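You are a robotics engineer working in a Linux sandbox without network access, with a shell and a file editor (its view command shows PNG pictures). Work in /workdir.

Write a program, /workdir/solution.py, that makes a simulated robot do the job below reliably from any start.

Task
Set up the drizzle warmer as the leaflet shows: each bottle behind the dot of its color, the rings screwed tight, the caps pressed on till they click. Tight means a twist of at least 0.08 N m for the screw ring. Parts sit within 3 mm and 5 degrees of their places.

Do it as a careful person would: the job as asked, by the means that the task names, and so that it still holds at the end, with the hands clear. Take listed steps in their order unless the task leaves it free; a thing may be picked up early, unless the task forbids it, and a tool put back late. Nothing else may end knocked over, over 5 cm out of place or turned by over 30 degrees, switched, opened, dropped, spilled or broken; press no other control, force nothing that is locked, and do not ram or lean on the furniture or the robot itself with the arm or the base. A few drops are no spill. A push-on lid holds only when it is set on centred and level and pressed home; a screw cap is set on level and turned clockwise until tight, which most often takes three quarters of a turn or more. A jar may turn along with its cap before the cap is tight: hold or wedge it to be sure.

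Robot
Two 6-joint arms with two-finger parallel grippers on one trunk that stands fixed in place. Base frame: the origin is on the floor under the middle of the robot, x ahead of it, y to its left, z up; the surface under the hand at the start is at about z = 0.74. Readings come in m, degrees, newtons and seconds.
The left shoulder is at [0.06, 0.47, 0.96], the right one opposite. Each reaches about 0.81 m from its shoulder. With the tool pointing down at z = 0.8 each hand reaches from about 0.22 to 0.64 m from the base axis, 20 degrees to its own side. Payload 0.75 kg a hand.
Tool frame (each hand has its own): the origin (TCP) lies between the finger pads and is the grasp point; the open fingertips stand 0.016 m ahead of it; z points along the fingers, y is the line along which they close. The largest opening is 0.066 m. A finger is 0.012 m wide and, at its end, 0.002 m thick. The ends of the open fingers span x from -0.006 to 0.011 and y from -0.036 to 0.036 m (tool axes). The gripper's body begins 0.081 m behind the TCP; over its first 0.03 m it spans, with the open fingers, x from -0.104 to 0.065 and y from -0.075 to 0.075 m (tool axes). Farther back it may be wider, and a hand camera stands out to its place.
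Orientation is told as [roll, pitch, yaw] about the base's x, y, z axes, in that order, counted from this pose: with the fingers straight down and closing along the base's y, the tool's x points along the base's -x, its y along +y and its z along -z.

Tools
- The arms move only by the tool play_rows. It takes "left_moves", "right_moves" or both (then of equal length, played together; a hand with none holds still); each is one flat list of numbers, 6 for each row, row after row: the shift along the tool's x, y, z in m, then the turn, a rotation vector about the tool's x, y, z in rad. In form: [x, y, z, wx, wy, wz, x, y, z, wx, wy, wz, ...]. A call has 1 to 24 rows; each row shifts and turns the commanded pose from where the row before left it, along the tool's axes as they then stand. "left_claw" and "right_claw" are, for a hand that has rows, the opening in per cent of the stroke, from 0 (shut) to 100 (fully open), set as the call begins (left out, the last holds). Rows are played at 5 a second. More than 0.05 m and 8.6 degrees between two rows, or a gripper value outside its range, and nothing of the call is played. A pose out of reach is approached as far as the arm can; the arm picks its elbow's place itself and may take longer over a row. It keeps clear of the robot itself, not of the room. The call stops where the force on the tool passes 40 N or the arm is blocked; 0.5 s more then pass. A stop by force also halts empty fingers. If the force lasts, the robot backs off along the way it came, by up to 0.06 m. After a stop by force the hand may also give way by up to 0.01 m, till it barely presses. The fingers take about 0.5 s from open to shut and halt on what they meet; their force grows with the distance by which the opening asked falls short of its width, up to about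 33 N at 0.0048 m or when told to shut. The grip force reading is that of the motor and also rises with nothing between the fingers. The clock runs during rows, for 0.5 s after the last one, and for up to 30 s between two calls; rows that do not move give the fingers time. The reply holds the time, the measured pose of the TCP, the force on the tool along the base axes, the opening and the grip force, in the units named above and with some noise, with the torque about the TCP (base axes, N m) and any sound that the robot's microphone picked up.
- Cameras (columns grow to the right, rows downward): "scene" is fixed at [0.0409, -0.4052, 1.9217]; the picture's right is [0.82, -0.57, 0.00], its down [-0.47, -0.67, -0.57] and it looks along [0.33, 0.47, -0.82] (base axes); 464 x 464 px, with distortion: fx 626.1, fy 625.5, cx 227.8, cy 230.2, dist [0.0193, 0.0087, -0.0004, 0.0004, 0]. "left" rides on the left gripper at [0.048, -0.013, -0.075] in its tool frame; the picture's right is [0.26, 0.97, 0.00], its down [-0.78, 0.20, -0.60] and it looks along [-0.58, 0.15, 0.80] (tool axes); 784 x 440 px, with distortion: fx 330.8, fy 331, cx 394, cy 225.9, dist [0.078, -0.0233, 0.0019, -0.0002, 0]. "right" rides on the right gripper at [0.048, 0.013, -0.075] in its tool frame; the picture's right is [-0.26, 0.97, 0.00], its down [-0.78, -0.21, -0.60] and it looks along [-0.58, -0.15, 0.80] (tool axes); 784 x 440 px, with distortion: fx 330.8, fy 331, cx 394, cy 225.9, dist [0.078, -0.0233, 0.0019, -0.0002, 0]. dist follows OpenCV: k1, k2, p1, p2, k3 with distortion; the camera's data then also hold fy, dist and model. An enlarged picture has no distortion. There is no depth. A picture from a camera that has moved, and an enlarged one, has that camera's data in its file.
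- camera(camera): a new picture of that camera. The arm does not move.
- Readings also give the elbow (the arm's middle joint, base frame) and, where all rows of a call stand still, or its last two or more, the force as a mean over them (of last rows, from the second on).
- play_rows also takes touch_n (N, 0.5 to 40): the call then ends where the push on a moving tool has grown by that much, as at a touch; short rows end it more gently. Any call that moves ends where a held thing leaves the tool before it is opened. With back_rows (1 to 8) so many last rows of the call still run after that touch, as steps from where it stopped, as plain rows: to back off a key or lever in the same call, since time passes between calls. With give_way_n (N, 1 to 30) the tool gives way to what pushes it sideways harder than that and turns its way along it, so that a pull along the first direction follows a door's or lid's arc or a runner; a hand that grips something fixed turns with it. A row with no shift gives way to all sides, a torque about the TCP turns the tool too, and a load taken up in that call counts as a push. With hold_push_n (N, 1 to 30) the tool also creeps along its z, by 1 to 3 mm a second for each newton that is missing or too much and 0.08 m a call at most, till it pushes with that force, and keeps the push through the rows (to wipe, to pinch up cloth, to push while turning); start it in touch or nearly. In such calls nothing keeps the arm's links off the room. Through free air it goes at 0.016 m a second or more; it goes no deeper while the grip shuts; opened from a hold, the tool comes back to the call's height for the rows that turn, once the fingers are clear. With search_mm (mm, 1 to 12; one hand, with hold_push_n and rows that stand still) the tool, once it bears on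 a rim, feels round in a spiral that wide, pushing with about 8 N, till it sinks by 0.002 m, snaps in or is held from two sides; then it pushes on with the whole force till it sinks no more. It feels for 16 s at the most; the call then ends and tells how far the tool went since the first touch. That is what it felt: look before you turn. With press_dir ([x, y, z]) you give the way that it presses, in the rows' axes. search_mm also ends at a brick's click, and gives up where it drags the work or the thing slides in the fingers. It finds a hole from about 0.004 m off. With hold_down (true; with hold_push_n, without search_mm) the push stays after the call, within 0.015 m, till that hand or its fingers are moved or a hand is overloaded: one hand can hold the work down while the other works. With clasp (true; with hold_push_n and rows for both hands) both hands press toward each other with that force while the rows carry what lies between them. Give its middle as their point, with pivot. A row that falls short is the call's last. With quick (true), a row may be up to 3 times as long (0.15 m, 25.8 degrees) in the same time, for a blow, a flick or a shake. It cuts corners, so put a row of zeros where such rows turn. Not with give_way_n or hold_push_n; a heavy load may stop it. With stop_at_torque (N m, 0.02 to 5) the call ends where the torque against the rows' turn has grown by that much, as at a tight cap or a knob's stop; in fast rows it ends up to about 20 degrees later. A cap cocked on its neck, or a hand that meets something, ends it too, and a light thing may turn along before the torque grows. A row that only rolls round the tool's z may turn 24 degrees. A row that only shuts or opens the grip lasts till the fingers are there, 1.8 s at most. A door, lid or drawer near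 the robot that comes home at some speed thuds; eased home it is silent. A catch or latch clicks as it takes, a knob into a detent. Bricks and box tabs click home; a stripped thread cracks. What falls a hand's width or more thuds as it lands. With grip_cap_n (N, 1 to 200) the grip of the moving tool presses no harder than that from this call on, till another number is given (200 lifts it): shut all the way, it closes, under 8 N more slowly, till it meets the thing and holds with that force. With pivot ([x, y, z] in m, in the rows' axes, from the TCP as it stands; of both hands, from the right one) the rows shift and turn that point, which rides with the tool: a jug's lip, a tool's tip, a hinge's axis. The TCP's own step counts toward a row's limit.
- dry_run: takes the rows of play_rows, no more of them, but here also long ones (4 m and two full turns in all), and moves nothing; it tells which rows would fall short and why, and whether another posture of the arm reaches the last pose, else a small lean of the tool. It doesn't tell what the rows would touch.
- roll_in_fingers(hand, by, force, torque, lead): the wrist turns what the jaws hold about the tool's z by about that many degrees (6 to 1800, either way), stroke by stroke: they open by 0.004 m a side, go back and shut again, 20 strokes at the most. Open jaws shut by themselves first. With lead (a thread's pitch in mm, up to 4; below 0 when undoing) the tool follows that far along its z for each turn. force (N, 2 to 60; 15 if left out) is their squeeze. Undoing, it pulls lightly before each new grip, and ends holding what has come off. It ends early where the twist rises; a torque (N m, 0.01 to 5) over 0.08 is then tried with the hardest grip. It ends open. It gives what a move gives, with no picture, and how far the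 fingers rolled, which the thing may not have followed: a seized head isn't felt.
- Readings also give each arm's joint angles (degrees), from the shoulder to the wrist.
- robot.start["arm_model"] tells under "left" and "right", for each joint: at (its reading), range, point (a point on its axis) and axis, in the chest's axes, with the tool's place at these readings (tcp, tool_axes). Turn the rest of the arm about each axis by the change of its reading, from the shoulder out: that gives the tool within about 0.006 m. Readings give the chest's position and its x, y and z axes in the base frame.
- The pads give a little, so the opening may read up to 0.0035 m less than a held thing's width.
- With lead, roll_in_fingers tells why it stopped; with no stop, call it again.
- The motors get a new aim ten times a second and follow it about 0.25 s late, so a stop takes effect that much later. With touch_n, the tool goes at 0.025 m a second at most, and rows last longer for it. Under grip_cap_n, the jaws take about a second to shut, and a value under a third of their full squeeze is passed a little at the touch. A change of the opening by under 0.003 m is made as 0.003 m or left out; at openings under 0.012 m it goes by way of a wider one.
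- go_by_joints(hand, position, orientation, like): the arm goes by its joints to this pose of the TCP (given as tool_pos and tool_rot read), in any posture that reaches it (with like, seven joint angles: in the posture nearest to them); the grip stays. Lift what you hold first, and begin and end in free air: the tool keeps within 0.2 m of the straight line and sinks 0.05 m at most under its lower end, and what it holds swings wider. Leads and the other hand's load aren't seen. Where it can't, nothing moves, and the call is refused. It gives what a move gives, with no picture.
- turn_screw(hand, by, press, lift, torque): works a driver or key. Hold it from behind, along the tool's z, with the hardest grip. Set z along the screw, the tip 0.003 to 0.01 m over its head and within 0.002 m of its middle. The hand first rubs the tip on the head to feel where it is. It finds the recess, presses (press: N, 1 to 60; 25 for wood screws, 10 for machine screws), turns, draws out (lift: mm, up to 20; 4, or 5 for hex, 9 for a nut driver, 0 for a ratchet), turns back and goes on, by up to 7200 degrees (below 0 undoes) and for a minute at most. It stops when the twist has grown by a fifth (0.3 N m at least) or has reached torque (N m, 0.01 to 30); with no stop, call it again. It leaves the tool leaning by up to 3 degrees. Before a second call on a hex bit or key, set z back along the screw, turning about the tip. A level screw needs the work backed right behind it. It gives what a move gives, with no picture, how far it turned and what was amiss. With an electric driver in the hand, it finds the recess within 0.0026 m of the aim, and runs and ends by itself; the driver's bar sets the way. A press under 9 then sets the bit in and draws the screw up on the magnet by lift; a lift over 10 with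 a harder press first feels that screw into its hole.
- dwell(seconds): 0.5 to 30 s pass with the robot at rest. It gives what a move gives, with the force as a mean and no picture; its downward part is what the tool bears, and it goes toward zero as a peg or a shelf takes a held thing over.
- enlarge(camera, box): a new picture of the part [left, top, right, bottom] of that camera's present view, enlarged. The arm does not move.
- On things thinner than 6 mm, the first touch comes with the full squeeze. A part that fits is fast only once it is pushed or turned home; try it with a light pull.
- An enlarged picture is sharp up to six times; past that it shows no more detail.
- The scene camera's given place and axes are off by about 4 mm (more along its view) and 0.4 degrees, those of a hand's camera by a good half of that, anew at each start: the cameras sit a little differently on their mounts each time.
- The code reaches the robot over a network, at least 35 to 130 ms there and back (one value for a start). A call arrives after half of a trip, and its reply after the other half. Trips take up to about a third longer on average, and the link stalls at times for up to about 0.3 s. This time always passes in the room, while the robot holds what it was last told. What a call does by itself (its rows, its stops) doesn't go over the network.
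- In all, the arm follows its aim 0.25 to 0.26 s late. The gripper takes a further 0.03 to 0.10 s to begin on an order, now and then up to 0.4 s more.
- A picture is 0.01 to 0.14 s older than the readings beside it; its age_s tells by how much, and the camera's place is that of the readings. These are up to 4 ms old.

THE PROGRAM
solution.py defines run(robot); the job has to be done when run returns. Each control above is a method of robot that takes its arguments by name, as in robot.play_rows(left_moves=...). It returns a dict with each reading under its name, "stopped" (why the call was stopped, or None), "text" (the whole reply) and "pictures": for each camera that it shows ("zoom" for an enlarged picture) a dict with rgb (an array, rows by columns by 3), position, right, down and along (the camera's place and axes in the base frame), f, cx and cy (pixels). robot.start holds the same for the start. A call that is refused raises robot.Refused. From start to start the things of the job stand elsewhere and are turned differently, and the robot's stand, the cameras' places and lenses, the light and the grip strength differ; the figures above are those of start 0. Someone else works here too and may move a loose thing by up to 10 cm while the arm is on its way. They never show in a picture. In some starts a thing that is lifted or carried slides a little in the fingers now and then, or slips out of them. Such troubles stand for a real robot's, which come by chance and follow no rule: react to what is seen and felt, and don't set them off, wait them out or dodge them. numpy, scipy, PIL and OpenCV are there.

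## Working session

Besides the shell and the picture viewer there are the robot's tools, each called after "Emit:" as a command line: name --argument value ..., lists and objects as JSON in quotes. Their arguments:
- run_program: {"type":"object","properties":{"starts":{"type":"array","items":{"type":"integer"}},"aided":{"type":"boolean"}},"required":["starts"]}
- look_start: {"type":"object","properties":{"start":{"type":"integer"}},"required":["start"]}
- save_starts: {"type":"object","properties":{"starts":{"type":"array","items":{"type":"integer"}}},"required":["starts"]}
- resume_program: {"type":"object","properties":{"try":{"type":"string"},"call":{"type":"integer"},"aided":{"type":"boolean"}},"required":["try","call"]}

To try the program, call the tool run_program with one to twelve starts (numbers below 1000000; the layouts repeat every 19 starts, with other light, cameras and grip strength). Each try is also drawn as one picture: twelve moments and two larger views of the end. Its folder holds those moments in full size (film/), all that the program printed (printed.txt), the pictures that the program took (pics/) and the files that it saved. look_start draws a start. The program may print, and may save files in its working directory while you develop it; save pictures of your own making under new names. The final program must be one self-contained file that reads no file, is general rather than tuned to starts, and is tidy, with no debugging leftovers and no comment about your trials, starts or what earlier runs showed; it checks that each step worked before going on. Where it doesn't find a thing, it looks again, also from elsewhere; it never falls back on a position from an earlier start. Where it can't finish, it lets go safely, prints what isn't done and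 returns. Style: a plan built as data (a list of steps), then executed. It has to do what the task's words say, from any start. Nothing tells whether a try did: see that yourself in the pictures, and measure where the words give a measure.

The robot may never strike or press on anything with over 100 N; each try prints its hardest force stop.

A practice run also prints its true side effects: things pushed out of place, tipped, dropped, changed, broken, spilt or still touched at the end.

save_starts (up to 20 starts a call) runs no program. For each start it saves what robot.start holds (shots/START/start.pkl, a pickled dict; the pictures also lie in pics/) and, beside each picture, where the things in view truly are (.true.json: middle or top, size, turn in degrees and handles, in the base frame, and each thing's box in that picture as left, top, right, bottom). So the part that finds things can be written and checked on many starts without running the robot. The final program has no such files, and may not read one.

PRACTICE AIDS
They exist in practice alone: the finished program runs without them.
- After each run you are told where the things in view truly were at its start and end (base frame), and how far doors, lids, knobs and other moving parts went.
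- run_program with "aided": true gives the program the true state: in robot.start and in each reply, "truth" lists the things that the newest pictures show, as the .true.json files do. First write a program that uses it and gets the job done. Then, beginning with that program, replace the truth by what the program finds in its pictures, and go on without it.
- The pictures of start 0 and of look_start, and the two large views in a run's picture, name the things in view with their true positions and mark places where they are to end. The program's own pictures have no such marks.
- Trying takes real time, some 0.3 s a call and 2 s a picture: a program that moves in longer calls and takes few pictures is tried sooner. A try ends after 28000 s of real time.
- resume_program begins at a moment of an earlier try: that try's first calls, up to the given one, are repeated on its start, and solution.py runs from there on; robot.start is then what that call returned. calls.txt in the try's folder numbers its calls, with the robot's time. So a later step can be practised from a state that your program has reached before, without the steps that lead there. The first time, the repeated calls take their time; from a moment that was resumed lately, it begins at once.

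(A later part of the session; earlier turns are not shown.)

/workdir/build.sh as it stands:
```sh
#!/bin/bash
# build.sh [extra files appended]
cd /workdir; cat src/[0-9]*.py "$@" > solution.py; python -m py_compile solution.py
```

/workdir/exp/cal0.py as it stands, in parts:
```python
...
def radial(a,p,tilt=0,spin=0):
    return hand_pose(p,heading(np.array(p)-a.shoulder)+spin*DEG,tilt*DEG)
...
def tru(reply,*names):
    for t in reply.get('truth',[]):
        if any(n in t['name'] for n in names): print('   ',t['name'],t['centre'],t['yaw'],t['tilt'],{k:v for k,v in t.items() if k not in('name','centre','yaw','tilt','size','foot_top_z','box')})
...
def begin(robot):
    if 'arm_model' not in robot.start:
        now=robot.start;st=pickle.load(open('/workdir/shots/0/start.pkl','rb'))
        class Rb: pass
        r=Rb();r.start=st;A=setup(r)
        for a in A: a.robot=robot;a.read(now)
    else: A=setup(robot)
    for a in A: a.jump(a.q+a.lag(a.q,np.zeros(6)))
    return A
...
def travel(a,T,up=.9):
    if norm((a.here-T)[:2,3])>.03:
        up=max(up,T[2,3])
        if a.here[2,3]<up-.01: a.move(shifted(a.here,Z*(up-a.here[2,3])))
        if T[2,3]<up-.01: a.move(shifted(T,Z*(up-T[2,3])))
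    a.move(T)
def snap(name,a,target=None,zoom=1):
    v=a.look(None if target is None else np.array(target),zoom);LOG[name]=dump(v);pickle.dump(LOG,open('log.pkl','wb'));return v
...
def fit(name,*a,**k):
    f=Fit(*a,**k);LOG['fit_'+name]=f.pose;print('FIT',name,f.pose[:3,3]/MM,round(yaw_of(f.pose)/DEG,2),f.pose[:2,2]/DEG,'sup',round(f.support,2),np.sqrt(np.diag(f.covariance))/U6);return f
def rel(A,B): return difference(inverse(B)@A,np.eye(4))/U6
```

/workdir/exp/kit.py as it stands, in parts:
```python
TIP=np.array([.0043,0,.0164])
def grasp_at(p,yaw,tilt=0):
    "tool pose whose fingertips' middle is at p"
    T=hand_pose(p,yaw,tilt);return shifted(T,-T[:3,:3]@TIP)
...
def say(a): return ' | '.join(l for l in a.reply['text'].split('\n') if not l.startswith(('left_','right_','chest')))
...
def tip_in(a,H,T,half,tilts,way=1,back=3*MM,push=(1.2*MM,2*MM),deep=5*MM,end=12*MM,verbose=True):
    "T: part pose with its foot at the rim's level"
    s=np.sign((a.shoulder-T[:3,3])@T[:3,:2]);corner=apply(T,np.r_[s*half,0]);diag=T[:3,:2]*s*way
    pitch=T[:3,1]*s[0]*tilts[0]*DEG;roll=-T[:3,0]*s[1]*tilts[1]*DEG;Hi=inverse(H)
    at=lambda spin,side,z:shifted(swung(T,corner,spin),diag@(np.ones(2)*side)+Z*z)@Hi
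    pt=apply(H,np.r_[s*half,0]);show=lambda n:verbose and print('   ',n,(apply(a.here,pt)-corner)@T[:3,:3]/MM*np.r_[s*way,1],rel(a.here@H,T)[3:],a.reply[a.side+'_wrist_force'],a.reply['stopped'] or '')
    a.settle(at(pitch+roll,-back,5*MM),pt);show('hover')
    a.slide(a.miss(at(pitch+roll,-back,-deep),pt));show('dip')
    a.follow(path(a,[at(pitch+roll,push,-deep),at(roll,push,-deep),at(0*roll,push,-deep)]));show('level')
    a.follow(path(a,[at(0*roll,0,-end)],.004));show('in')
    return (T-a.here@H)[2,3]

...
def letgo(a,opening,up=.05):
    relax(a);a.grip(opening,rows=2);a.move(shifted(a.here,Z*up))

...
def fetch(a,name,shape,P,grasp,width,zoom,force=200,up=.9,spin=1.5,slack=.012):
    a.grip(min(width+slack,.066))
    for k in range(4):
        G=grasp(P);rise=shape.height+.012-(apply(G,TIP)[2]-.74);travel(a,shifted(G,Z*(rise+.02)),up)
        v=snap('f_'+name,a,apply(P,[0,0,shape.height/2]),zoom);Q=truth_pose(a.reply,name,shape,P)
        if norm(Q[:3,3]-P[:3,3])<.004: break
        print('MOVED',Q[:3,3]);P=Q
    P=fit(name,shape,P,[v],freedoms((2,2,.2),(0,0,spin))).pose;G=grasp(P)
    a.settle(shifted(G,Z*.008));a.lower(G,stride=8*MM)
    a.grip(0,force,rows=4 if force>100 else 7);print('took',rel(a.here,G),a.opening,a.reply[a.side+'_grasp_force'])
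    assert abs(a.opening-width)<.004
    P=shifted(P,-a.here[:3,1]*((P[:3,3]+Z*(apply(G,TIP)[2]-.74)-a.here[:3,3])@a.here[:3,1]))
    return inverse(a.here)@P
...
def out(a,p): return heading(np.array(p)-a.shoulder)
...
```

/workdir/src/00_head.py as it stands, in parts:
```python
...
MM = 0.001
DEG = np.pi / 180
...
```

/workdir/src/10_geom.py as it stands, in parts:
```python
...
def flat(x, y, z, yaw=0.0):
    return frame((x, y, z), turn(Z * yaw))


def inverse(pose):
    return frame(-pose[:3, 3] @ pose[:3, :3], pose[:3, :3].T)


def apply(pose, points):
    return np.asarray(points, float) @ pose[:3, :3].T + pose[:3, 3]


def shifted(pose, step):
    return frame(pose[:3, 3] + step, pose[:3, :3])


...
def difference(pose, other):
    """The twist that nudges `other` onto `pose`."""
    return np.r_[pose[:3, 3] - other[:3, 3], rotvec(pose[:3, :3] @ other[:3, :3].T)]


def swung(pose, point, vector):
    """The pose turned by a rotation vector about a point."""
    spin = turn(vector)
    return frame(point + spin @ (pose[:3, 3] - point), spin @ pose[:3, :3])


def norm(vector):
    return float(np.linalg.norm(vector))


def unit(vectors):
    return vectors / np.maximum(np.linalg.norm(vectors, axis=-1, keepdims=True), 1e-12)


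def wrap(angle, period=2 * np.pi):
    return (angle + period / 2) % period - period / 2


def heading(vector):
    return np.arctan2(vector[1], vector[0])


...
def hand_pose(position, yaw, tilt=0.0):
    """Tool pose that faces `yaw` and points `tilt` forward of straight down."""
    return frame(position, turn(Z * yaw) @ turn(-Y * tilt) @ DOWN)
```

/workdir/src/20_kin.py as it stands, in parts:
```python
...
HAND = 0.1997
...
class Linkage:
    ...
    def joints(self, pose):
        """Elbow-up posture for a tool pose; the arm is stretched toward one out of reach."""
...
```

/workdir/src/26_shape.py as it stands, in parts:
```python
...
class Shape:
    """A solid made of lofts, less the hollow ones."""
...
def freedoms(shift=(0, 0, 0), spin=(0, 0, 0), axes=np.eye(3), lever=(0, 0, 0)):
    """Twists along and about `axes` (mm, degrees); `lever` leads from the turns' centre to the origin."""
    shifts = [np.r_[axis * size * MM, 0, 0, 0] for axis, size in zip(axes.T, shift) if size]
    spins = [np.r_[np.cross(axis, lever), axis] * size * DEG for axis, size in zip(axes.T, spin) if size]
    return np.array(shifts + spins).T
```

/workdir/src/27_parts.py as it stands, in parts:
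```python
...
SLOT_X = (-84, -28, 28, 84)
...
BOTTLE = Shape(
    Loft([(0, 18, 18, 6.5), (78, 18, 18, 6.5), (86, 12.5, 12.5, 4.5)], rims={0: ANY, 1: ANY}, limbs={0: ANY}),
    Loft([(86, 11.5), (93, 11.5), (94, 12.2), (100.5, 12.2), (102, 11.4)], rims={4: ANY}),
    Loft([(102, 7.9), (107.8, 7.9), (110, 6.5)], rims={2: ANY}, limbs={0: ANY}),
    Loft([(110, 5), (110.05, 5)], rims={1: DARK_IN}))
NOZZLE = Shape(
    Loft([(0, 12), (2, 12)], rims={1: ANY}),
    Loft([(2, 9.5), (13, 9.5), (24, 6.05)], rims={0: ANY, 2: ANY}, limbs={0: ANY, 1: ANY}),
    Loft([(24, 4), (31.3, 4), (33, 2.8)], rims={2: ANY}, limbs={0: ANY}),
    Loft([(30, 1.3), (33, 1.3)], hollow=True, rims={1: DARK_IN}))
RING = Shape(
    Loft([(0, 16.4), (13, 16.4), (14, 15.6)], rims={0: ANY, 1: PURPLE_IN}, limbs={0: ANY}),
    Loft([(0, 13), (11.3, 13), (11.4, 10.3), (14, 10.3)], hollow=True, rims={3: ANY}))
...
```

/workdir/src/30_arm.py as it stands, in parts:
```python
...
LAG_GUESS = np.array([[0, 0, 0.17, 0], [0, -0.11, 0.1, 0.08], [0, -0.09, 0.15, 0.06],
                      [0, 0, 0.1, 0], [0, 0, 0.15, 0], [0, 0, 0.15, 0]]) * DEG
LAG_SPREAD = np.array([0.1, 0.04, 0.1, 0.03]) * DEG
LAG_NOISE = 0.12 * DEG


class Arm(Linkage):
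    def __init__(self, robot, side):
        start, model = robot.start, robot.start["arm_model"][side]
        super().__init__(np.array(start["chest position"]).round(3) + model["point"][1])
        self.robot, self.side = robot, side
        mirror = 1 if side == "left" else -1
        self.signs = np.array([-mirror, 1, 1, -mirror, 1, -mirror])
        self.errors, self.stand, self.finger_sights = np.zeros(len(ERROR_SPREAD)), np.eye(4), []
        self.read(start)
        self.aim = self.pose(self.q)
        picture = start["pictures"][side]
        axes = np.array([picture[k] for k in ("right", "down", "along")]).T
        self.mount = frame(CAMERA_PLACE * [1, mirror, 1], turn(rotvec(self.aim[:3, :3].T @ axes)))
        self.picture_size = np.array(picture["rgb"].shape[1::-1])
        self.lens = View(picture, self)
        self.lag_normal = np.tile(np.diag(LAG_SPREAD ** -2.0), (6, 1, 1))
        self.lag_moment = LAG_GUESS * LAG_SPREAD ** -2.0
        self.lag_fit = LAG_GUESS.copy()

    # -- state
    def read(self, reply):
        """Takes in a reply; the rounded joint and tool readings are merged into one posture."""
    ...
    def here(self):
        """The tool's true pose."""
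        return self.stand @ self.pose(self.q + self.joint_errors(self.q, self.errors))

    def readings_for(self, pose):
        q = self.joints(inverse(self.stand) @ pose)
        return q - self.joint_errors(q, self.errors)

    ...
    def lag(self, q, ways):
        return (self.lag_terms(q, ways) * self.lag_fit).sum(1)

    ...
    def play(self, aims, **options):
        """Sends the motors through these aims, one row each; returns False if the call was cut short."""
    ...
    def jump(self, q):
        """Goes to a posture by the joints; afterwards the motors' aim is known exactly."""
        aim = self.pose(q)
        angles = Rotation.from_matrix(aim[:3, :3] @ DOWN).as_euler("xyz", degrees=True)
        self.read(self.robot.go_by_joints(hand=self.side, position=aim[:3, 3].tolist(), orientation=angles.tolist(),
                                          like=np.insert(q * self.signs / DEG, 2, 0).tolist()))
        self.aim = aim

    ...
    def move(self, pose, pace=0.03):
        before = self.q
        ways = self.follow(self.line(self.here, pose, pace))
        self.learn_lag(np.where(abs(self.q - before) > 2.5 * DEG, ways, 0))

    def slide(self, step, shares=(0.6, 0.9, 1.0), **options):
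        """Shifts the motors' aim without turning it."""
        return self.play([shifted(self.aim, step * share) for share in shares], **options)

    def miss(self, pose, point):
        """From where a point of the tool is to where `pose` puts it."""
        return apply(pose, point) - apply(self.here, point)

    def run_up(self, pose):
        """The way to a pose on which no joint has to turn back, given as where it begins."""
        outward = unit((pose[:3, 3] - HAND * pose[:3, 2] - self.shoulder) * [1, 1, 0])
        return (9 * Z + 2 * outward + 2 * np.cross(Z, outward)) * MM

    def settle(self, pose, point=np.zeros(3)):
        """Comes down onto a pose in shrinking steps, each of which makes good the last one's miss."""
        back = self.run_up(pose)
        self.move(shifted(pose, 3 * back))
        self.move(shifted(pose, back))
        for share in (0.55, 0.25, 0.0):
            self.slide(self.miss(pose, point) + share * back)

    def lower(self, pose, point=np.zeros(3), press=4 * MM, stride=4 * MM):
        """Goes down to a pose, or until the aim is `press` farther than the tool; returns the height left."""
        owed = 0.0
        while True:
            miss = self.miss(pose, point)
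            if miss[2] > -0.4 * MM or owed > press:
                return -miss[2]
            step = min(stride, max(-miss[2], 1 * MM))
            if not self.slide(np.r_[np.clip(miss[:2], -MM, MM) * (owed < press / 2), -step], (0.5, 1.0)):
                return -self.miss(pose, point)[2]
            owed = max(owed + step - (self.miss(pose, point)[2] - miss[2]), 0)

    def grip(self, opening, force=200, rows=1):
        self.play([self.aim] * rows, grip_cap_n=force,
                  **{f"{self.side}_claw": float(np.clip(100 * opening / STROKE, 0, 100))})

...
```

View /workdir/tmp/m1.png

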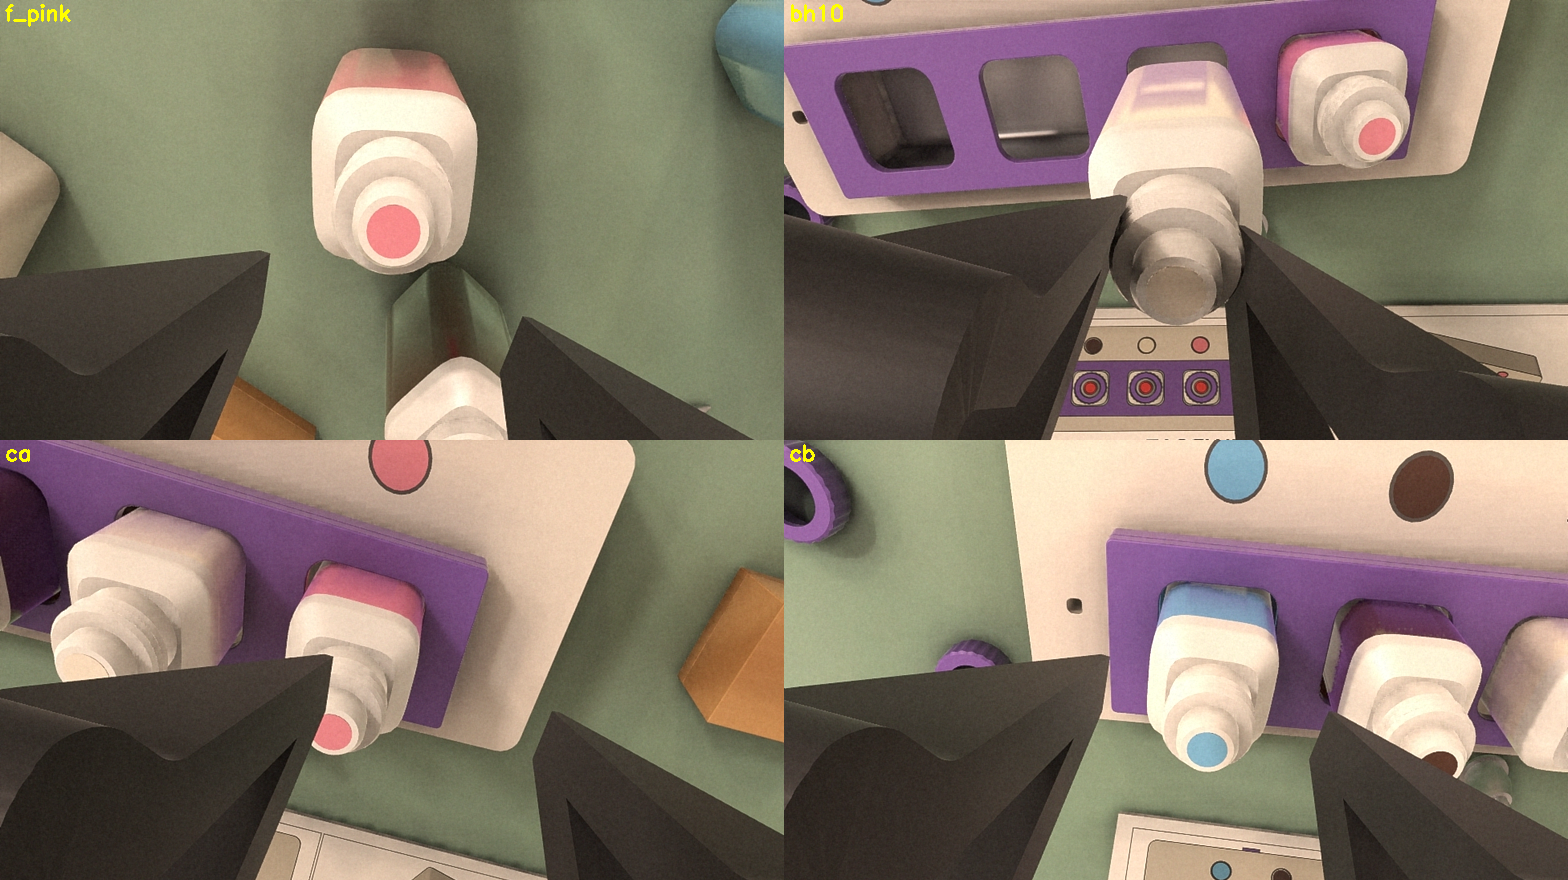

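```bash
cd /workdir && cat >> exp/kit.py <<'E'
W1=flat(.5465,.2811,.7396,-90.16*DEG);C1=flat(.548,.2796,.7934,-90.18*DEG)
def bottle_at(k): return C1@flat(SLOT_X[k]*MM,0,-.0336)
def both(a,name,shape,H,B,under,top,zoom=2.2,fr=((1,.3,.7),(.7,2,0))):
    "look at the held part and at what it goes on; under=[(shape,z)]"
    T=B@flat(0,0,top);face=-unit(a.here[:3,0]*[1,1,0])
    return T
def carry(a,H,B,top,face,up=.93):
    "hand pose that puts the held part's foot over the bottle, facing `face`"
    T=flat(*apply(B,[0,0,top]));G=T@inverse(H);G=swung(G,T[:3,3],Z*wrap(face-heading(-G[:3,0])));return G
def view_both(a,name,shape,H,B,top,face,under,up=.95,zoom=2.2,fr=((1,.3,.7),(.7,2,0))):
    G=carry(a,H,B,top,face);f=np.r_[np.cos(face),np.sin(face),0]
    travel(a,shifted(G,Z*.03+f*.018),up)
    P=a.here@H;v=snap(name,a,(P[:3,3]+apply(B,[0,0,top]))/2+Z*.004,zoom)
    F=fit(name+'held',shape,P,[v],freedoms(*fr,axes=a.here[:3,:3],lever=(P-a.here)[:3,3]));print('  in hand change',rel(F.pose,P))
    sh,z=under;Q=fit(name+'under',sh,B@flat(0,0,z),[v],freedoms((1.5,1.5,.2)),[(shape,F.pose)]).pose
    return inverse(a.here)@F.pose,Q@flat(0,0,-z)
NECK=Shape(*BOTTLE.lofts[1:])
E
cat > exp/x_noz.py <<'E'
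def run(robot):
    L,R=begin(robot)
    H=fetch(L,'nozzle',NOZZLE,flat(.311,.139,.7397),lambda P:grasp_at(apply(P,[0,0,.005]),out(L,P[:3,3])),.019,3,up=.93,spin=0,slack=.014)
    B=bottle_at(0);face=out(L,B[:3,3])
    H,B=view_both(L,'n0',NOZZLE,H,B,.110,face,(NECK,0))
    for dx,dy in((0,0),(0,0),(1,0),(-1,0),(0,1),(0,-1),(2,0),(-2,0),(0,2),(0,-2),(3,0),(0,3)):
        G=shifted(carry(L,H,B,.110,face),np.r_[dx,dy,0]*MM);e=lambda:((L.here@H)[:3,3]-apply(B,[0,0,.11]))/MM
        L.settle(shifted(G,Z*4*MM),H[:3,3]);e0=e()
        L.slide(-Z*(e0[2]+6)*MM,(.4,.8,1));e1=e();L.slide(-Z*3*MM);print((dx,dy),e0,e1,e(),L.reply['left_wrist_force'],L.opening,say(L)[60:]);tru(L.reply,'pink')
        L.move(shifted(G,Z*.03));tru(L.reply,'pink') if L.reply['truth'] and any('pink' in t['name'] and t['centre'][2]>.817 for t in L.reply['truth']) else 0
    view_both(L,'n1',NOZZLE,H,B,.110,face,(NECK,0))
E
./build.sh exp/cal0.py exp/kit.py exp/x_noz.py; tail -1 runs/019_start0/calls.txt
```

```text
320 418.9 s enlarge
```

Emit:
resume_program --try "runs/019_start0" --call 320 --aided true

```text
start 0: the program crashed; ended at 419 s after 0 calls; force stops 0; side effects: none; picture: runs/020_start0/film.png
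truly, at the start (base frame, m): drizzle warmer middle [0.533, 0.28, 0.765], turned -90.0 degrees; warmer liner middle [0.406, 0.298, 0.763], turned 91.0 degrees; warmer cover middle [0.308, 0.291, 0.746], turned -91.0 degrees; pink candy bottle middle [0.397, 0.503, 0.795], turned -53.0 degrees; piping nozzle middle [0.581, -0.103, 0.756], turned -163.0 degrees; white candy bottle middle [0.336, 0.449, 0.795], turned 175.0 degrees; piping nozzle middle [0.366, -0.089, 0.756], turned -1.0 degrees; chocolate bottle middle [0.438, 0.562, 0.795], turned -93.0 degrees; piping nozzle middle [0.634, 0.34, 0.756], turned 118.0 degrees; blue candy bottle middle [0.306, 0.578, 0.795], turned -100.0 degrees; piping nozzle middle [0.311, 0.139, 0.756], turned 145.0 degrees; candy thermometer middle [0.43, 0.65, 0.749], turned 52.0 degrees; screw ring middle [0.393, 0.077, 0.747], turned -114.0 degrees; tip cap middle [0.414, -0.004, 0.749], turned -55.0 degrees; screw ring middle [0.389, 0.142, 0.747], turned -68.0 degrees; tip cap middle [0.295, -0.022, 0.749], turned -92.0 degrees
truly, at the end (base frame, m): drizzle warmer middle [0.534, 0.28, 0.765], turned -90.0 degrees; warmer liner middle [0.548, 0.28, 0.779], turned 90.0 degrees; warmer cover middle [0.549, 0.279, 0.8], turned -90.0 degrees; pink candy bottle middle [0.548, 0.364, 0.815], turned -90.0 degrees; piping nozzle middle [0.581, -0.103, 0.756], turned -163.0 degrees; white candy bottle middle [0.548, 0.308, 0.815], turned 180.0 degrees; piping nozzle middle [0.366, -0.089, 0.756], turned -1.0 degrees; chocolate bottle middle [0.548, 0.252, 0.815], turned -90.0 degrees; piping nozzle middle [0.634, 0.34, 0.756], turned 118.0 degrees; blue candy bottle middle [0.549, 0.194, 0.815], turned 177.0 degrees; piping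 nozzle middle [0.311, 0.139, 0.756], turned 145.0 degrees; candy thermometer middle [0.43, 0.65, 0.749], turned 52.0 degrees; screw ring middle [0.393, 0.077, 0.747], turned -114.0 degrees; tip cap middle [0.414, -0.004, 0.749], turned -55.0 degrees; screw ring middle [0.389, 0.142, 0.747], turned -68.0 degrees; tip cap middle [0.295, -0.022, 0.749], turned -92.0 degrees
Traceback (most recent call last):
  File "solution.py", line 1059, in run
    L,R=begin(robot)
        ~~~~~^^^^^^^
  File "solution.py", line 932, in begin
    else: A=setup(robot)
            ~~~~~^^^^^^^
  File "solution.py", line 913, in setup
    A=[Arm(robot,s) for s in ('left','right')]
       ~~~^^^^^^^^^
  File "solution.py", line 600, in __init__
    picture = start["pictures"][side]
              ~~~~~~~~~~~~~~~~~^^^^^^
KeyError: 'left'
```

```bash
cd /workdir && sed -i "s/if 'arm_model' not in robot.start:/if robot.start['clock']>0:/" exp/cal0.py && ./build.sh exp/cal0.py exp/kit.py exp/x_noz.py
```

```text
(no output)
```

Emit:
resume_program --try "runs/019_start0" --call 320 --aided true

```text
start 0: the program ran to its end; ended at 560 s after 116 calls; force stops 0; side effects: ww nozzle3 is still touched; picture: runs/021_start0/film.png
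truly, at the start (base frame, m): drizzle warmer middle [0.533, 0.28, 0.765], turned -90.0 degrees; warmer liner middle [0.406, 0.298, 0.763], turned 91.0 degrees; warmer cover middle [0.308, 0.291, 0.746], turned -91.0 degrees; pink candy bottle middle [0.397, 0.503, 0.795], turned -53.0 degrees; piping nozzle middle [0.581, -0.103, 0.756], turned -163.0 degrees; white candy bottle middle [0.336, 0.449, 0.795], turned 175.0 degrees; piping nozzle middle [0.366, -0.089, 0.756], turned -1.0 degrees; chocolate bottle middle [0.438, 0.562, 0.795], turned -93.0 degrees; piping nozzle middle [0.634, 0.34, 0.756], turned 118.0 degrees; blue candy bottle middle [0.306, 0.578, 0.795], turned -100.0 degrees; piping nozzle middle [0.311, 0.139, 0.756], turned 145.0 degrees; candy thermometer middle [0.43, 0.65, 0.749], turned 52.0 degrees; screw ring middle [0.393, 0.077, 0.747], turned -114.0 degrees; tip cap middle [0.414, -0.004, 0.749], turned -55.0 degrees; screw ring middle [0.389, 0.142, 0.747], turned -68.0 degrees; tip cap middle [0.295, -0.022, 0.749], turned -92.0 degrees
truly, at the end (base frame, m): drizzle warmer middle [0.534, 0.28, 0.765], turned -90.0 degrees; warmer liner middle [0.548, 0.28, 0.779], turned 90.0 degrees; warmer cover middle [0.549, 0.279, 0.8], turned -90.0 degrees; pink candy bottle middle [0.549, 0.363, 0.815], turned -90.0 degrees; piping nozzle middle [0.581, -0.103, 0.756], turned -163.0 degrees; white candy bottle middle [0.548, 0.308, 0.815], turned 180.0 degrees; piping nozzle middle [0.366, -0.089, 0.756], turned -1.0 degrees; chocolate bottle middle [0.548, 0.252, 0.815], turned -90.0 degrees; piping nozzle middle [0.634, 0.34, 0.756], turned 118.0 degrees; blue candy bottle middle [0.549, 0.194, 0.815], turned 177.0 degrees; piping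 nozzle middle [0.567, 0.359, 0.917], turned -176.0 degrees; candy thermometer middle [0.43, 0.65, 0.749], turned 52.0 degrees; screw ring middle [0.393, 0.077, 0.747], turned -114.0 degrees; tip cap middle [0.414, -0.004, 0.749], turned -55.0 degrees; screw ring middle [0.389, 0.142, 0.747], turned -68.0 degrees; tip cap middle [0.295, -0.022, 0.749], turned -92.0 degrees
k [ 1.02 -1.3   0.44  0.15  0.17 -0.1 ] 0.0183 33.0
FIT n0held [565.32 359.69 899.29] 40.3 [ 0.71 -0.14] sup 0.81 [0.1  0.06 0.27 0.16 0.22 0.  ]
  in hand change [-0.32  0.48  0.76  0.35  0.37 -0.  ]
FIT n0under [547.67 364.25 759.76] -90.18 [0. 0.] sup 0.88 [0.04 0.03 0.16 0.   0.   0.  ]
(0, 0) [0.58 0.31 3.9 ] [-0.04  0.34 -2.4 ] [ 0.88  0.1  -5.1 ] [4.0, -0.9, 3.6] 0.0183 f: [170.0, -170.0]
    pink candy bottle [0.549, 0.364, 0.815] -90.0 0 {}
(0, 0) [-0.13  0.31  4.05] [-0.54 -0.44 -4.86] [-0.05 -0.97 -7.75] [1.0, 0.4, 7.2] 0.0183 f: [170.0, -170.0]
    pink candy bottle [0.548, 0.364, 0.815] -90.0 0 {}
(1, 0) [ 1.07 -0.1   5.34] [ 2.93 -0.56 -0.79] [ 3.43 -0.62 -1.78] [10.9, -1.8, 10.0] 0.0183 f: [170.0, -170.0]
    pink candy bottle [0.548, 0.364, 0.815] -90.0 0 {}
(-1, 0) [-1.26  0.04  4.74] [-0.19 -1.    0.62] [-0.34 -1.14 -1.38] [5.2, -0.9, 3.9] 0.0183 f: [170.0, -170.0]
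    pink candy bottle [0.548, 0.364, 0.815] -90.0 0 {}
(0, 1) [-1.45  1.34  2.14] [-0.89  0.29 -2.27] [-0.46 -0.14 -2.98] [3.8, -0.8, 3.8] 0.0183 f: [170.0, -170.0]
    pink candy bottle [0.548, 0.364, 0.815] -90.0 0 {}
(0, -1) [-0.51 -0.89  5.15] [ 2.1  -1.57  2.12] [ 1.64 -1.67 -1.77] [3.6, -0.3, 4.6] 0.0183 f: [170.0, -170.0]
    pink candy bottle [0.548, 0.364, 0.815] -90.0 0 {}
(2, 0) [ 1.9  -0.1   3.44] [ 1.52  0.14 -3.95] [ 2.11  0.02 -6.76] [3.0, -0.5, 5.0] 0.0183 f: [170.0, -170.0]
    pink candy bottle [0.549, 0.364, 0.815] -90.0 0 {}
(-2, 0) [-3.14 -0.33  2.66] [-0.58 -0.71  0.92] [ 0.73 -1.17  0.82] [11.9, -2.1, 8.9] 0.0183 f: [170.0, -170.0]
    pink candy bottle [0.55, 0.363, 0.815] -90.0 1 {}
(0, 2) [0.6  2.38 5.34] [1.69 1.37 0.04] [ 0.72  1.49 -3.56] [-0.1, 0.0, 4.0] 0.0183 f: [170.0, -170.0]
    pink candy bottle [0.548, 0.364, 0.815] -90.0 0 {}
(0, -2) [ 0.34 -1.95  5.51] [ 1.83 -2.78 -0.5 ] [ 3.22 -2.92 -0.8 ] [5.7, -0.9, 8.6] 0.0183 f: [170.0, -170.0]
    pink candy bottle [0.549, 0.363, 0.815] -90.0 0 {}
(3, 0) [1.67 0.6  1.54] [ 2.44  0.1  -1.87] [ 2.15 -0.12 -3.97] [4.2, -0.6, 4.1] 0.0183 f: [170.0, -170.0]
    pink candy bottle [0.549, 0.363, 0.815] -90.0 0 {}
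(0, 3) [-0.39  3.08  4.16] [3.31 2.29 0.34] [4.49 1.52 0.12] [6.8, -0.5, 13.1] 0.0183 f: [170.0, -170.0]
    pink candy bottle [0.55, 0.363, 0.815] -90.0 2 {}
FIT n1held [563.61 360.56 901.9 ] 40.76 [ 7.26 -1.54] sup 0.89 [0.09 0.07 0.25 0.19 0.29 0.  ]
  in hand change [-1.01  1.26  1.82  5.75  4.51 -0.01]
FIT n1under [548.17 364.01 759.75] -90.18 [0. 0.] sup 0.87 [0.04 0.03 0.16 0.   0.   0.  ]
```

```bash
cd /workdir
cat > exp/x_q.py <<'E'
def run(robot):
    L,R=begin(robot);rng=np.random.default_rng(1)
    R.move(radial(R,[.3,-.3,1.0]))
    for p,yaw,tilt in (([.546,.33,.885],-60,0),([.6,.2,.885],-27,15),([.45,.2,.885],-30,0)):
      for name,hi,pre in (('A',25,1),('B',12,1),('C',25,0)):
        out=[];t0=L.reply['clock']
        for k in range(4):
            P=hand_pose(p+rng.normal(size=3)*.004,(yaw+rng.normal())*DEG,tilt*DEG)
            rad=unit((P[:3,3]-HAND*P[:3,2]-L.shoulder)*[1,1,0]);tan=np.cross(Z,rad);B=np.array([rad,tan,Z])
            goal=L.readings_for(P);top=L.readings_for(shifted(P,Z*hi*MM));ways=np.where(goal<top,-1.,1.);trim=L.lag(goal,ways);e=[]
            for it,deep in enumerate((0,0,0,3,6)):
                if pre: L.jump(top+trim-ways*1.5*DEG)
                else: L.jump(top+trim-ways*1.5*DEG*np.array([0,1,1,0,1,0]))
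                if pre: L.jump(top+trim)
                g=L.readings_for(shifted(P,-Z*deep*MM));L.jump(g+trim);e.append(B@-L.miss(P,np.zeros(3))/MM+Z*deep)
                if k==0 and name=='A': print('   ',(L.q-g)/DEG,trim/DEG)
                if it<3: trim=trim+(g-L.q)*(1,.7,.5)[it]
            out.append(np.r_[np.concatenate(e),difference(L.here,P)[3:]/DEG])
        o=np.array(out);print(name,np.sqrt((o**2).mean(0)).round(1),o.mean(0)[12:15].round(1),round((L.reply['clock']-t0)/20,1))
E
./build.sh exp/cal0.py exp/kit.py exp/x_q.py
```

```text
(no output)
```

Emit:
run_program --starts '[0]' --aided true

```text
start 0: the program ran to its end; ended at 406 s after 483 calls; force stops 0; side effects: none; picture: runs/022_start0/film.png
truly, at the start (base frame, m): drizzle warmer middle [0.533, 0.28, 0.765], turned -90.0 degrees; warmer liner middle [0.406, 0.298, 0.763], turned 91.0 degrees; warmer cover middle [0.308, 0.291, 0.746], turned -91.0 degrees; pink candy bottle middle [0.397, 0.503, 0.795], turned -53.0 degrees; piping nozzle middle [0.581, -0.103, 0.756], turned -163.0 degrees; white candy bottle middle [0.336, 0.449, 0.795], turned 175.0 degrees; piping nozzle middle [0.366, -0.089, 0.756], turned -1.0 degrees; chocolate bottle middle [0.438, 0.562, 0.795], turned -93.0 degrees; piping nozzle middle [0.634, 0.34, 0.756], turned 118.0 degrees; blue candy bottle middle [0.306, 0.578, 0.795], turned -100.0 degrees; piping nozzle middle [0.311, 0.139, 0.756], turned 145.0 degrees; candy thermometer middle [0.43, 0.65, 0.749], turned 52.0 degrees; screw ring middle [0.393, 0.077, 0.747], turned -114.0 degrees; tip cap middle [0.414, -0.004, 0.749], turned -55.0 degrees; screw ring middle [0.389, 0.142, 0.747], turned -68.0 degrees; tip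 cap middle [0.295, -0.022, 0.749], turned -92.0 degrees
truly, at the end (base frame, m): drizzle warmer middle [0.533, 0.28, 0.765], turned -90.0 degrees; warmer liner middle [0.406, 0.298, 0.763], turned 91.0 degrees; warmer cover middle [0.308, 0.291, 0.746], turned -91.0 degrees; pink candy bottle middle [0.397, 0.503, 0.795], turned -53.0 degrees; piping nozzle middle [0.581, -0.103, 0.756], turned -163.0 degrees; white candy bottle middle [0.336, 0.449, 0.795], turned 175.0 degrees; piping nozzle middle [0.366, -0.089, 0.756], turned -1.0 degrees; chocolate bottle middle [0.438, 0.562, 0.795], turned -93.0 degrees; piping nozzle middle [0.634, 0.34, 0.756], turned 118.0 degrees; blue candy bottle middle [0.306, 0.578, 0.795], turned -100.0 degrees; piping nozzle middle [0.311, 0.139, 0.756], turned 145.0 degrees; candy thermometer middle [0.43, 0.65, 0.749], turned 52.0 degrees; screw ring middle [0.393, 0.077, 0.747], turned -114.0 degrees; tip cap middle [0.414, -0.004, 0.749], turned -55.0 degrees; screw ring middle [0.389, 0.142, 0.747], turned -68.0 degrees; tip cap middle [0.295, -0.022, 0.749], turned -92.0 degrees
    [-0.14 -0.02  0.05 -0.01  0.04  0.21] [-0.17 -0.22  0.01 -0.1  -0.15  0.15]
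    [ 0.04  0.29 -0.39 -0.1   0.38  0.21] [-0.03 -0.2  -0.04 -0.09 -0.19 -0.06]
    [-0.08 -0.1   0.21  0.14 -0.24 -0.08] [-0.06 -0.4   0.23 -0.02 -0.46 -0.2 ]
    [ 0.03 -0.18  0.25 -0.09 -0.13  0.16] [-0.02 -0.35  0.13 -0.08 -0.34 -0.16]
    [-0.08 -0.15  0.22  0.09 -0.15 -0.11] [-0.02 -0.35  0.13 -0.08 -0.34 -0.16]
A [0.5 1.4 0.3 0.4 0.3 0.4 0.1 0.5 0.3 0.3 0.5 0.3 0.3 0.6 0.4 0.1 0.1 0.1] [-0.1 -0.5  0.4] 2.7
B [0.4 1.3 0.8 0.3 0.4 0.3 0.4 0.5 0.3 0.2 0.8 0.5 0.4 0.7 0.3 0.1 0.1 0.1] [-0.2 -0.1  0.2] 2.4
C [0.4 2.7 0.7 0.5 0.4 0.4 0.3 0.5 0.1 0.2 0.4 0.2 0.4 0.4 0.4 0.  0.1 0.1] [0.2 0.3 0.3] 1.7
    [-0.22 -0.01  0.2   0.01  0.02  0.26] [-0.17 -0.26 -0.   -0.1  -0.15  0.15]
    [-0.03 -0.03  0.01  0.07 -0.   -0.15] [ 0.05 -0.25 -0.21 -0.11 -0.17 -0.11]
    [-0.05  0.12 -0.3   0.11  0.14 -0.13] [ 0.07 -0.24 -0.21 -0.16 -0.17 -0.01]
    [ 0.06 -0.06  0.19 -0.18 -0.13  0.15] [ 0.1  -0.29 -0.06 -0.22 -0.24  0.06]
    [-0.02 -0.07  0.22  0.01 -0.22  0.23] [ 0.1  -0.29 -0.06 -0.22 -0.24  0.06]
A [0.8 2.3 1.4 0.4 0.2 0.6 0.5 0.6 0.5 0.3 0.3 0.3 0.2 0.1 0.3 0.1 0.1 0.1] [ 0.1 -0.1 -0. ] 2.5
B [0.7 2.1 1.5 0.2 0.4 0.8 0.6 0.7 1.2 0.4 0.7 0.7 0.4 0.6 0.8 0.1 0.1 0.1] [0.3 0.4 0.7] 2.4
C [0.4 1.7 1.3 0.4 0.7 0.3 0.4 0.9 0.5 0.1 0.7 0.5 0.2 0.8 0.3 0.1 0.1 0.1] [-0.1 -0.4 -0.3] 1.7
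    [-0.26  0.21 -0.27 -0.02  0.45  0.36] [-0.17 -0.2   0.01 -0.1  -0.15  0.15]
    [ 0.17 -0.   -0.01  0.   -0.05 -0.22] [ 0.09 -0.4   0.28 -0.08 -0.6  -0.21]
    [-0.09 -0.02  0.    0.    0.03 -0.1 ] [-0.03 -0.4   0.28 -0.08 -0.57 -0.05]
    [-0.12 -0.08  0.13 -0.05 -0.16  0.21] [ 0.01 -0.39  0.28 -0.08 -0.58 -0.  ]
    [-0.04 -0.02 -0.    0.03 -0.02  0.08] [ 0.01 -0.39  0.28 -0.08 -0.58 -0.  ]
A [0.3 1.3 0.3 0.2 0.9 0.3 0.2 0.6 0.2 0.3 0.8 0.4 0.2 0.8 0.4 0.1 0.1 0.2] [-0.1 -0.1 -0.1] 2.5
B [0.1 1.7 0.5 0.4 0.5 0.3 0.4 0.4 0.3 0.2 0.6 0.2 0.2 0.3 0.3 0.1 0.1 0.2] [0.  0.1 0.1] 2.4
C [0.5 2.  0.4 0.2 0.8 0.2 0.3 0.1 0.3 0.3 0.4 0.3 0.2 0.3 0.3 0.1 0.2 0.1] [0.1 0.  0.1] 1.7
```

```bash
cd /workdir
python - <<'E'
s=open('src/30_arm.py').read()
a=s.index('    def run_up');b=s.index('    def lower')
s=s[:a]+'''    def drop(self, pose, top):
        """Comes down from `top` in one brisk move, after a run-up that takes the slack out of the joints."""
        goal, start = self.readings_for(pose), self.readings_for(top)
        ways = np.where(self.readings_for(shifted(top, -10 * MM * Z)) < start, -1, 1) * (RUN_UP > 0)
        lead = self.lag(goal, ways) + self.trim
        for q in (start - ways * RUN_UP, start, goal):
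            self.jump(q + lead)

    def settle(self, pose, top, point=np.zeros(3), tolerance=0.6 * MM):
        """Drops onto a pose in free air, trimming the joints until a point of the tool lands right."""
        self.trim = np.zeros(6)
        for gain in (0.9, 0.7, 0.5, 0.0):
            self.drop(pose, top)
            miss = norm(self.miss(pose, point))
            self.trim += gain * (self.readings_for(pose) - self.q) * (0.5 if miss < tolerance else 1)
            print("   settle", self.miss(pose, point) / MM)
            if miss < tolerance:
                break

'''+s[b:]
s=s.replace("LAG_NOISE = 0.12 * DEG\n","LAG_NOISE = 0.12 * DEG\nRUN_UP = np.array([0, 1.2, 1.2, 0, 1.2, 0]) * DEG\n").replace("        self.lag_fit = LAG_GUESS.copy()\n","        self.lag_fit, self.trim = LAG_GUESS.copy(), np.zeros(6)\n")
open('src/30_arm.py','w').write(s)
s=open('exp/kit.py').read()
s=s.replace("a.settle(shifted(G,Z*.008));a.lower(G,stride=8*MM)","top=shifted(G,Z*rise);a.settle(shifted(top,-Z*.008),shifted(top,Z*.007),tolerance=1.2*MM);a.drop(G,top)")
s=s.replace("a.settle(at(pitch+roll,-back,5*MM),pt);show('hover')\n    a.slide(a.miss(at(pitch+roll,-back,-deep),pt));show('dip')","top=at(pitch+roll,-back,16*MM);a.settle(at(pitch+roll,-back,3*MM),top,pt,1*MM);show('hover')\n    a.drop(at(pitch+roll,-back,-deep),top);show('dip')")
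s+='''
def put_on(a,H,B,top,face,deep,off=(0,0),rise=.014):
    G=shifted(carry(a,H,B,top,face),np.r_[off,0]*MM);e=lambda:((a.here@H)[:3,3]-apply(B,[0,0,top]))/MM;up=shifted(G,Z*rise)
    a.settle(shifted(G,Z*3*MM),up,H[:3,3]);a.drop(shifted(G,-Z*deep),up);print('put',off,e(),a.reply['left_wrist_force'],a.reply['stopped'] or '');return e
def round_grasp(a,z,tilt=0): return lambda P:grasp_at(apply(P,[0,0,z]),out(a,P[:3,3]),tilt*DEG)
'''
open('exp/kit.py','w').write(s)
E
cat > exp/x_noz.py <<'E'
def run(robot):
    L,R=begin(robot)
    for k,p in enumerate(((.311,.139),(.634,.34))):
        H=fetch(L,'nozzle',NOZZLE,flat(*p,.7397),round_grasp(L,.005,0),.019,3,up=.93,spin=0,slack=.014)
        B=bottle_at(k);face=out(L,B[:3,3])
        H,B=view_both(L,'n0',NOZZLE,H,B,.110,face,(NECK,0))
        e=put_on(L,H,B,.110,face,.007)
        L.slide(-Z*4*MM);print(e(),L.reply['left_wrist_force'],say(L)[60:]);letgo(L,.032);tru(L.reply,'nozzle')
    B=bottle_at(0);face=out(L,B[:3,3])
    H=fetch(L,'ring',RING,flat(.389,.142,.7397),round_grasp(L,.004),.033,3,up=.95,spin=0,slack=.014)
    H,B=view_both(L,'r0',RING,H,B,.135,face,(NOZZLE,.102),zoom=1.8)
    G=carry(L,H,B,.135,face);up=shifted(G,Z*.012);L.settle(shifted(G,Z*.002),up,H[:3,3]);L.drop(shifted(G,-Z*.028),up)
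    e=lambda:((L.here@H)[:3,3]-B[:3,3])/MM
    print('ring',e())
    for k in range(4): L.slide(-Z*3*MM);print(e(),L.reply['left_wrist_force'],say(L)[60:]);tru(L.reply,'ring')
    snap('r1',L)
E
./build.sh exp/cal0.py exp/kit.py exp/x_noz.py
```

```text
(no output)
```

Emit:
resume_program --try "runs/019_start0" --call 320 --aided true

```text
start 0: the program ran to its end; ended at 533 s after 109 calls; force stops 0; side effects: ww ring1 is still touched; picture: runs/023_start0/film.png
truly, at the start (base frame, m): drizzle warmer middle [0.533, 0.28, 0.765], turned -90.0 degrees; warmer liner middle [0.406, 0.298, 0.763], turned 91.0 degrees; warmer cover middle [0.308, 0.291, 0.746], turned -91.0 degrees; pink candy bottle middle [0.397, 0.503, 0.795], turned -53.0 degrees; piping nozzle middle [0.581, -0.103, 0.756], turned -163.0 degrees; white candy bottle middle [0.336, 0.449, 0.795], turned 175.0 degrees; piping nozzle middle [0.366, -0.089, 0.756], turned -1.0 degrees; chocolate bottle middle [0.438, 0.562, 0.795], turned -93.0 degrees; piping nozzle middle [0.634, 0.34, 0.756], turned 118.0 degrees; blue candy bottle middle [0.306, 0.578, 0.795], turned -100.0 degrees; piping nozzle middle [0.311, 0.139, 0.756], turned 145.0 degrees; candy thermometer middle [0.43, 0.65, 0.749], turned 52.0 degrees; screw ring middle [0.393, 0.077, 0.747], turned -114.0 degrees; tip cap middle [0.414, -0.004, 0.749], turned -55.0 degrees; screw ring middle [0.389, 0.142, 0.747], turned -68.0 degrees; tip cap middle [0.295, -0.022, 0.749], turned -92.0 degrees
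truly, at the end (base frame, m): drizzle warmer middle [0.534, 0.28, 0.765], turned -90.0 degrees; warmer liner middle [0.548, 0.28, 0.779], turned 90.0 degrees; warmer cover middle [0.548, 0.28, 0.8], turned -90.0 degrees; pink candy bottle middle [0.548, 0.364, 0.815], turned -91.0 degrees; piping nozzle middle [0.581, -0.103, 0.756], turned -163.0 degrees; white candy bottle middle [0.548, 0.308, 0.815], turned 180.0 degrees; piping nozzle middle [0.366, -0.089, 0.756], turned -1.0 degrees; chocolate bottle middle [0.548, 0.252, 0.815], turned -90.0 degrees; piping nozzle middle [0.548, 0.308, 0.878], turned 113.0 degrees; blue candy bottle middle [0.549, 0.195, 0.815], turned 178.0 degrees; piping nozzle middle [0.549, 0.364, 0.879], turned -177.0 degrees; candy thermometer middle [0.43, 0.65, 0.749], turned 52.0 degrees; screw ring middle [0.393, 0.077, 0.747], turned -114.0 degrees; tip cap middle [0.414, -0.004, 0.749], turned -55.0 degrees; screw ring middle [0.549, 0.364, 0.866], turned -34.0 degrees; tip cap middle [0.295, -0.022, 0.749], turned -92.0 degrees
 -90.18 [0. 0.] sup 0.85 [0.04 0.03 0.17 0.   0.   0.  ]
   settle [ 0.58  0.8  -1.13]
   settle [-0.44 -0.52 -0.46]
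   settle [-0.45 -0.1  -0.24]
put (0, 0) [-0.2   0.14 -6.85] [2.8, 0.1, 4.8] 
[ 0.99 -0.12 -7.87] [2.2, -0.6, 10.0] f: [170.0, -170.0]
    piping nozzle [0.581, -0.103, 0.756] -163.0 0 {}
    piping nozzle [0.366, -0.089, 0.756] -1.0 0 {}
    piping nozzle [0.634, 0.34, 0.756] 118.0 0 {}
    piping nozzle [0.549, 0.364, 0.878] -175.0 0 {}
FIT nozzle [633.34 340.78 739.72] 0.0 [0. 0.] sup 0.62 [0.07 0.04 0.18 0.   0.   0.  ]
   settle [-0.16 -0.03 -1.75]
   settle [ 0.33 -0.26 -0.13]
took [0.89 0.37 2.57 0.13 0.15 0.19] 0.0183 33.2
FIT n0held [565.58 301.03 901.8 ] -5.64 [ 0.02 -0.14] sup 0.91 [0.09 0.06 0.23 0.16 0.21 0.  ]
  in hand change [-0.69  0.26  1.02  0.2   0.07 -0.  ]
FIT n0under [547.6  308.42 759.82] -90.18 [0. 0.] sup 0.69 [0.04 0.03 0.17 0.   0.   0.  ]
   settle [1.47 0.23 2.39]
   settle [-0.52 -0.04 -2.92]
   settle [-0.28 -0.27 -0.98]
   settle [ 0.15 -0.39 -0.28]
put (0, 0) [-0.14  0.3  -6.3 ] [2.6, -0.9, 5.5] 
[ 1.26  0.03 -7.02] [6.2, -2.9, 10.7] f: [170.0, -170.0]
    piping nozzle [0.581, -0.103, 0.756] -163.0 0 {}
    piping nozzle [0.366, -0.089, 0.756] -1.0 0 {}
    piping nozzle [0.548, 0.308, 0.878] 113.0 0 {}
    piping nozzle [0.549, 0.364, 0.878] -175.0 0 {}
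FIT ring [387.74 143.52 739.75] 0.0 [0. 0.] sup 0.55 [0.05 0.05 0.17 0.   0.   0.  ]
   settle [ 0.48 -0.46 -0.85]
took [ 1.15  0.1   0.5  -0.1   0.05 -0.11] 0.0316 33.0
FIT r0held [565.25 359.5  926.72] 32.59 [-0.76  0.1 ] sup 0.59 [0.12 0.09 0.2  0.41 0.37 0.  ]
  in hand change [-0.11 -0.02  0.4  -0.63 -0.47 -0.  ]
FIT r0under [547.89 364.36 861.86] -90.18 [0. 0.] sup 0.77 [0.05 0.05 0.19 0.   0.   0.  ]
   settle [1.18 0.32 0.49]
   settle [-0.69  0.17 -0.98]
   settle [ 0.37 -0.55  0.51]
   settle [ 0.67 -0.66  0.91]
ring [  0.36   0.33 107.32]
[  0.05   0.42 104.02] [2.6, -0.5, 4.5] f: [170.0, -170.0]
    screw ring [0.393, 0.077, 0.747] -114.0 0 {}
    screw ring [0.549, 0.364, 0.871] -35.0 1 {}
[ -0.9    0.41 100.21] [2.7, -0.7, 4.9] f: [170.0, -170.0]
    screw ring [0.393, 0.077, 0.747] -114.0 0 {}
    screw ring [0.548, 0.364, 0.867] -34.0 0 {}
[-0.92  0.5  98.92] [-1.4, 0.4, 6.0] f: [170.0, -170.0]
    screw ring [0.393, 0.077, 0.747] -114.0 0 {}
    screw ring [0.548, 0.364, 0.866] -34.0 0 {}
[ 0.6   0.23 98.81] [5.6, -1.1, 12.3] f: [170.0, -170.0]
    screw ring [0.393, 0.077, 0.747] -114.0 0 {}
    screw ring [0.549, 0.364, 0.866] -34.0 1 {}
```

```bash
cd /workdir
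cat > exp/x_ring.py <<'E'
def one(reply,name,near):
    c=[t for t in reply.get('truth',[]) if name in t['name']];t=min(c,key=lambda t:norm(np.array(t['centre'][:2])-near[:2]));return '%s %s %d/%d'%(name,t['centre'],t['yaw'],t['tilt'])
def run(robot):
    L,R=begin(robot)
    p=np.array([.548,.364,.866]);axis=apply(L.here,TIP)*[1,1,0]+Z*.86;axis[:2]=p[:2]
    L.grip(.044,rows=2);G=L.here
    L.move(swung(G,axis,Z*140*DEG));L.grip(0,15,rows=7);print(L.opening,L.reply['left_grasp_force'],L.q/DEG)
    for s in range(2):
      for k in range(14):
        c=apply(L.aim,TIP)
        L.play([shifted(swung(L.aim,c,-Z*10*DEG*j),-Z*.08*MM*j) for j in (.7,1.4,2)])
        r=L.reply;print(k,round(L.q[5]/DEG,1),round((L.joints(L.aim)-L.q)[5]/DEG,2),r['left_wrist_torque'],r['left_wrist_force'],one(r,'ring',p),one(r,'pink',p)[-7:],say(L).split('|')[2:])
      if s==0: L.grip(.044,rows=2);L.move(swung(L.here,axis,Z*280*DEG));L.grip(0,15,rows=7)
    L.grip(.044,rows=2);L.move(shifted(L.here,Z*.06));snap('r2',L,p,3)
E
./build.sh exp/cal0.py exp/kit.py exp/x_ring.py; tail -1 runs/023_start0/calls.txt
```

```text
429 532.8 s camera
```

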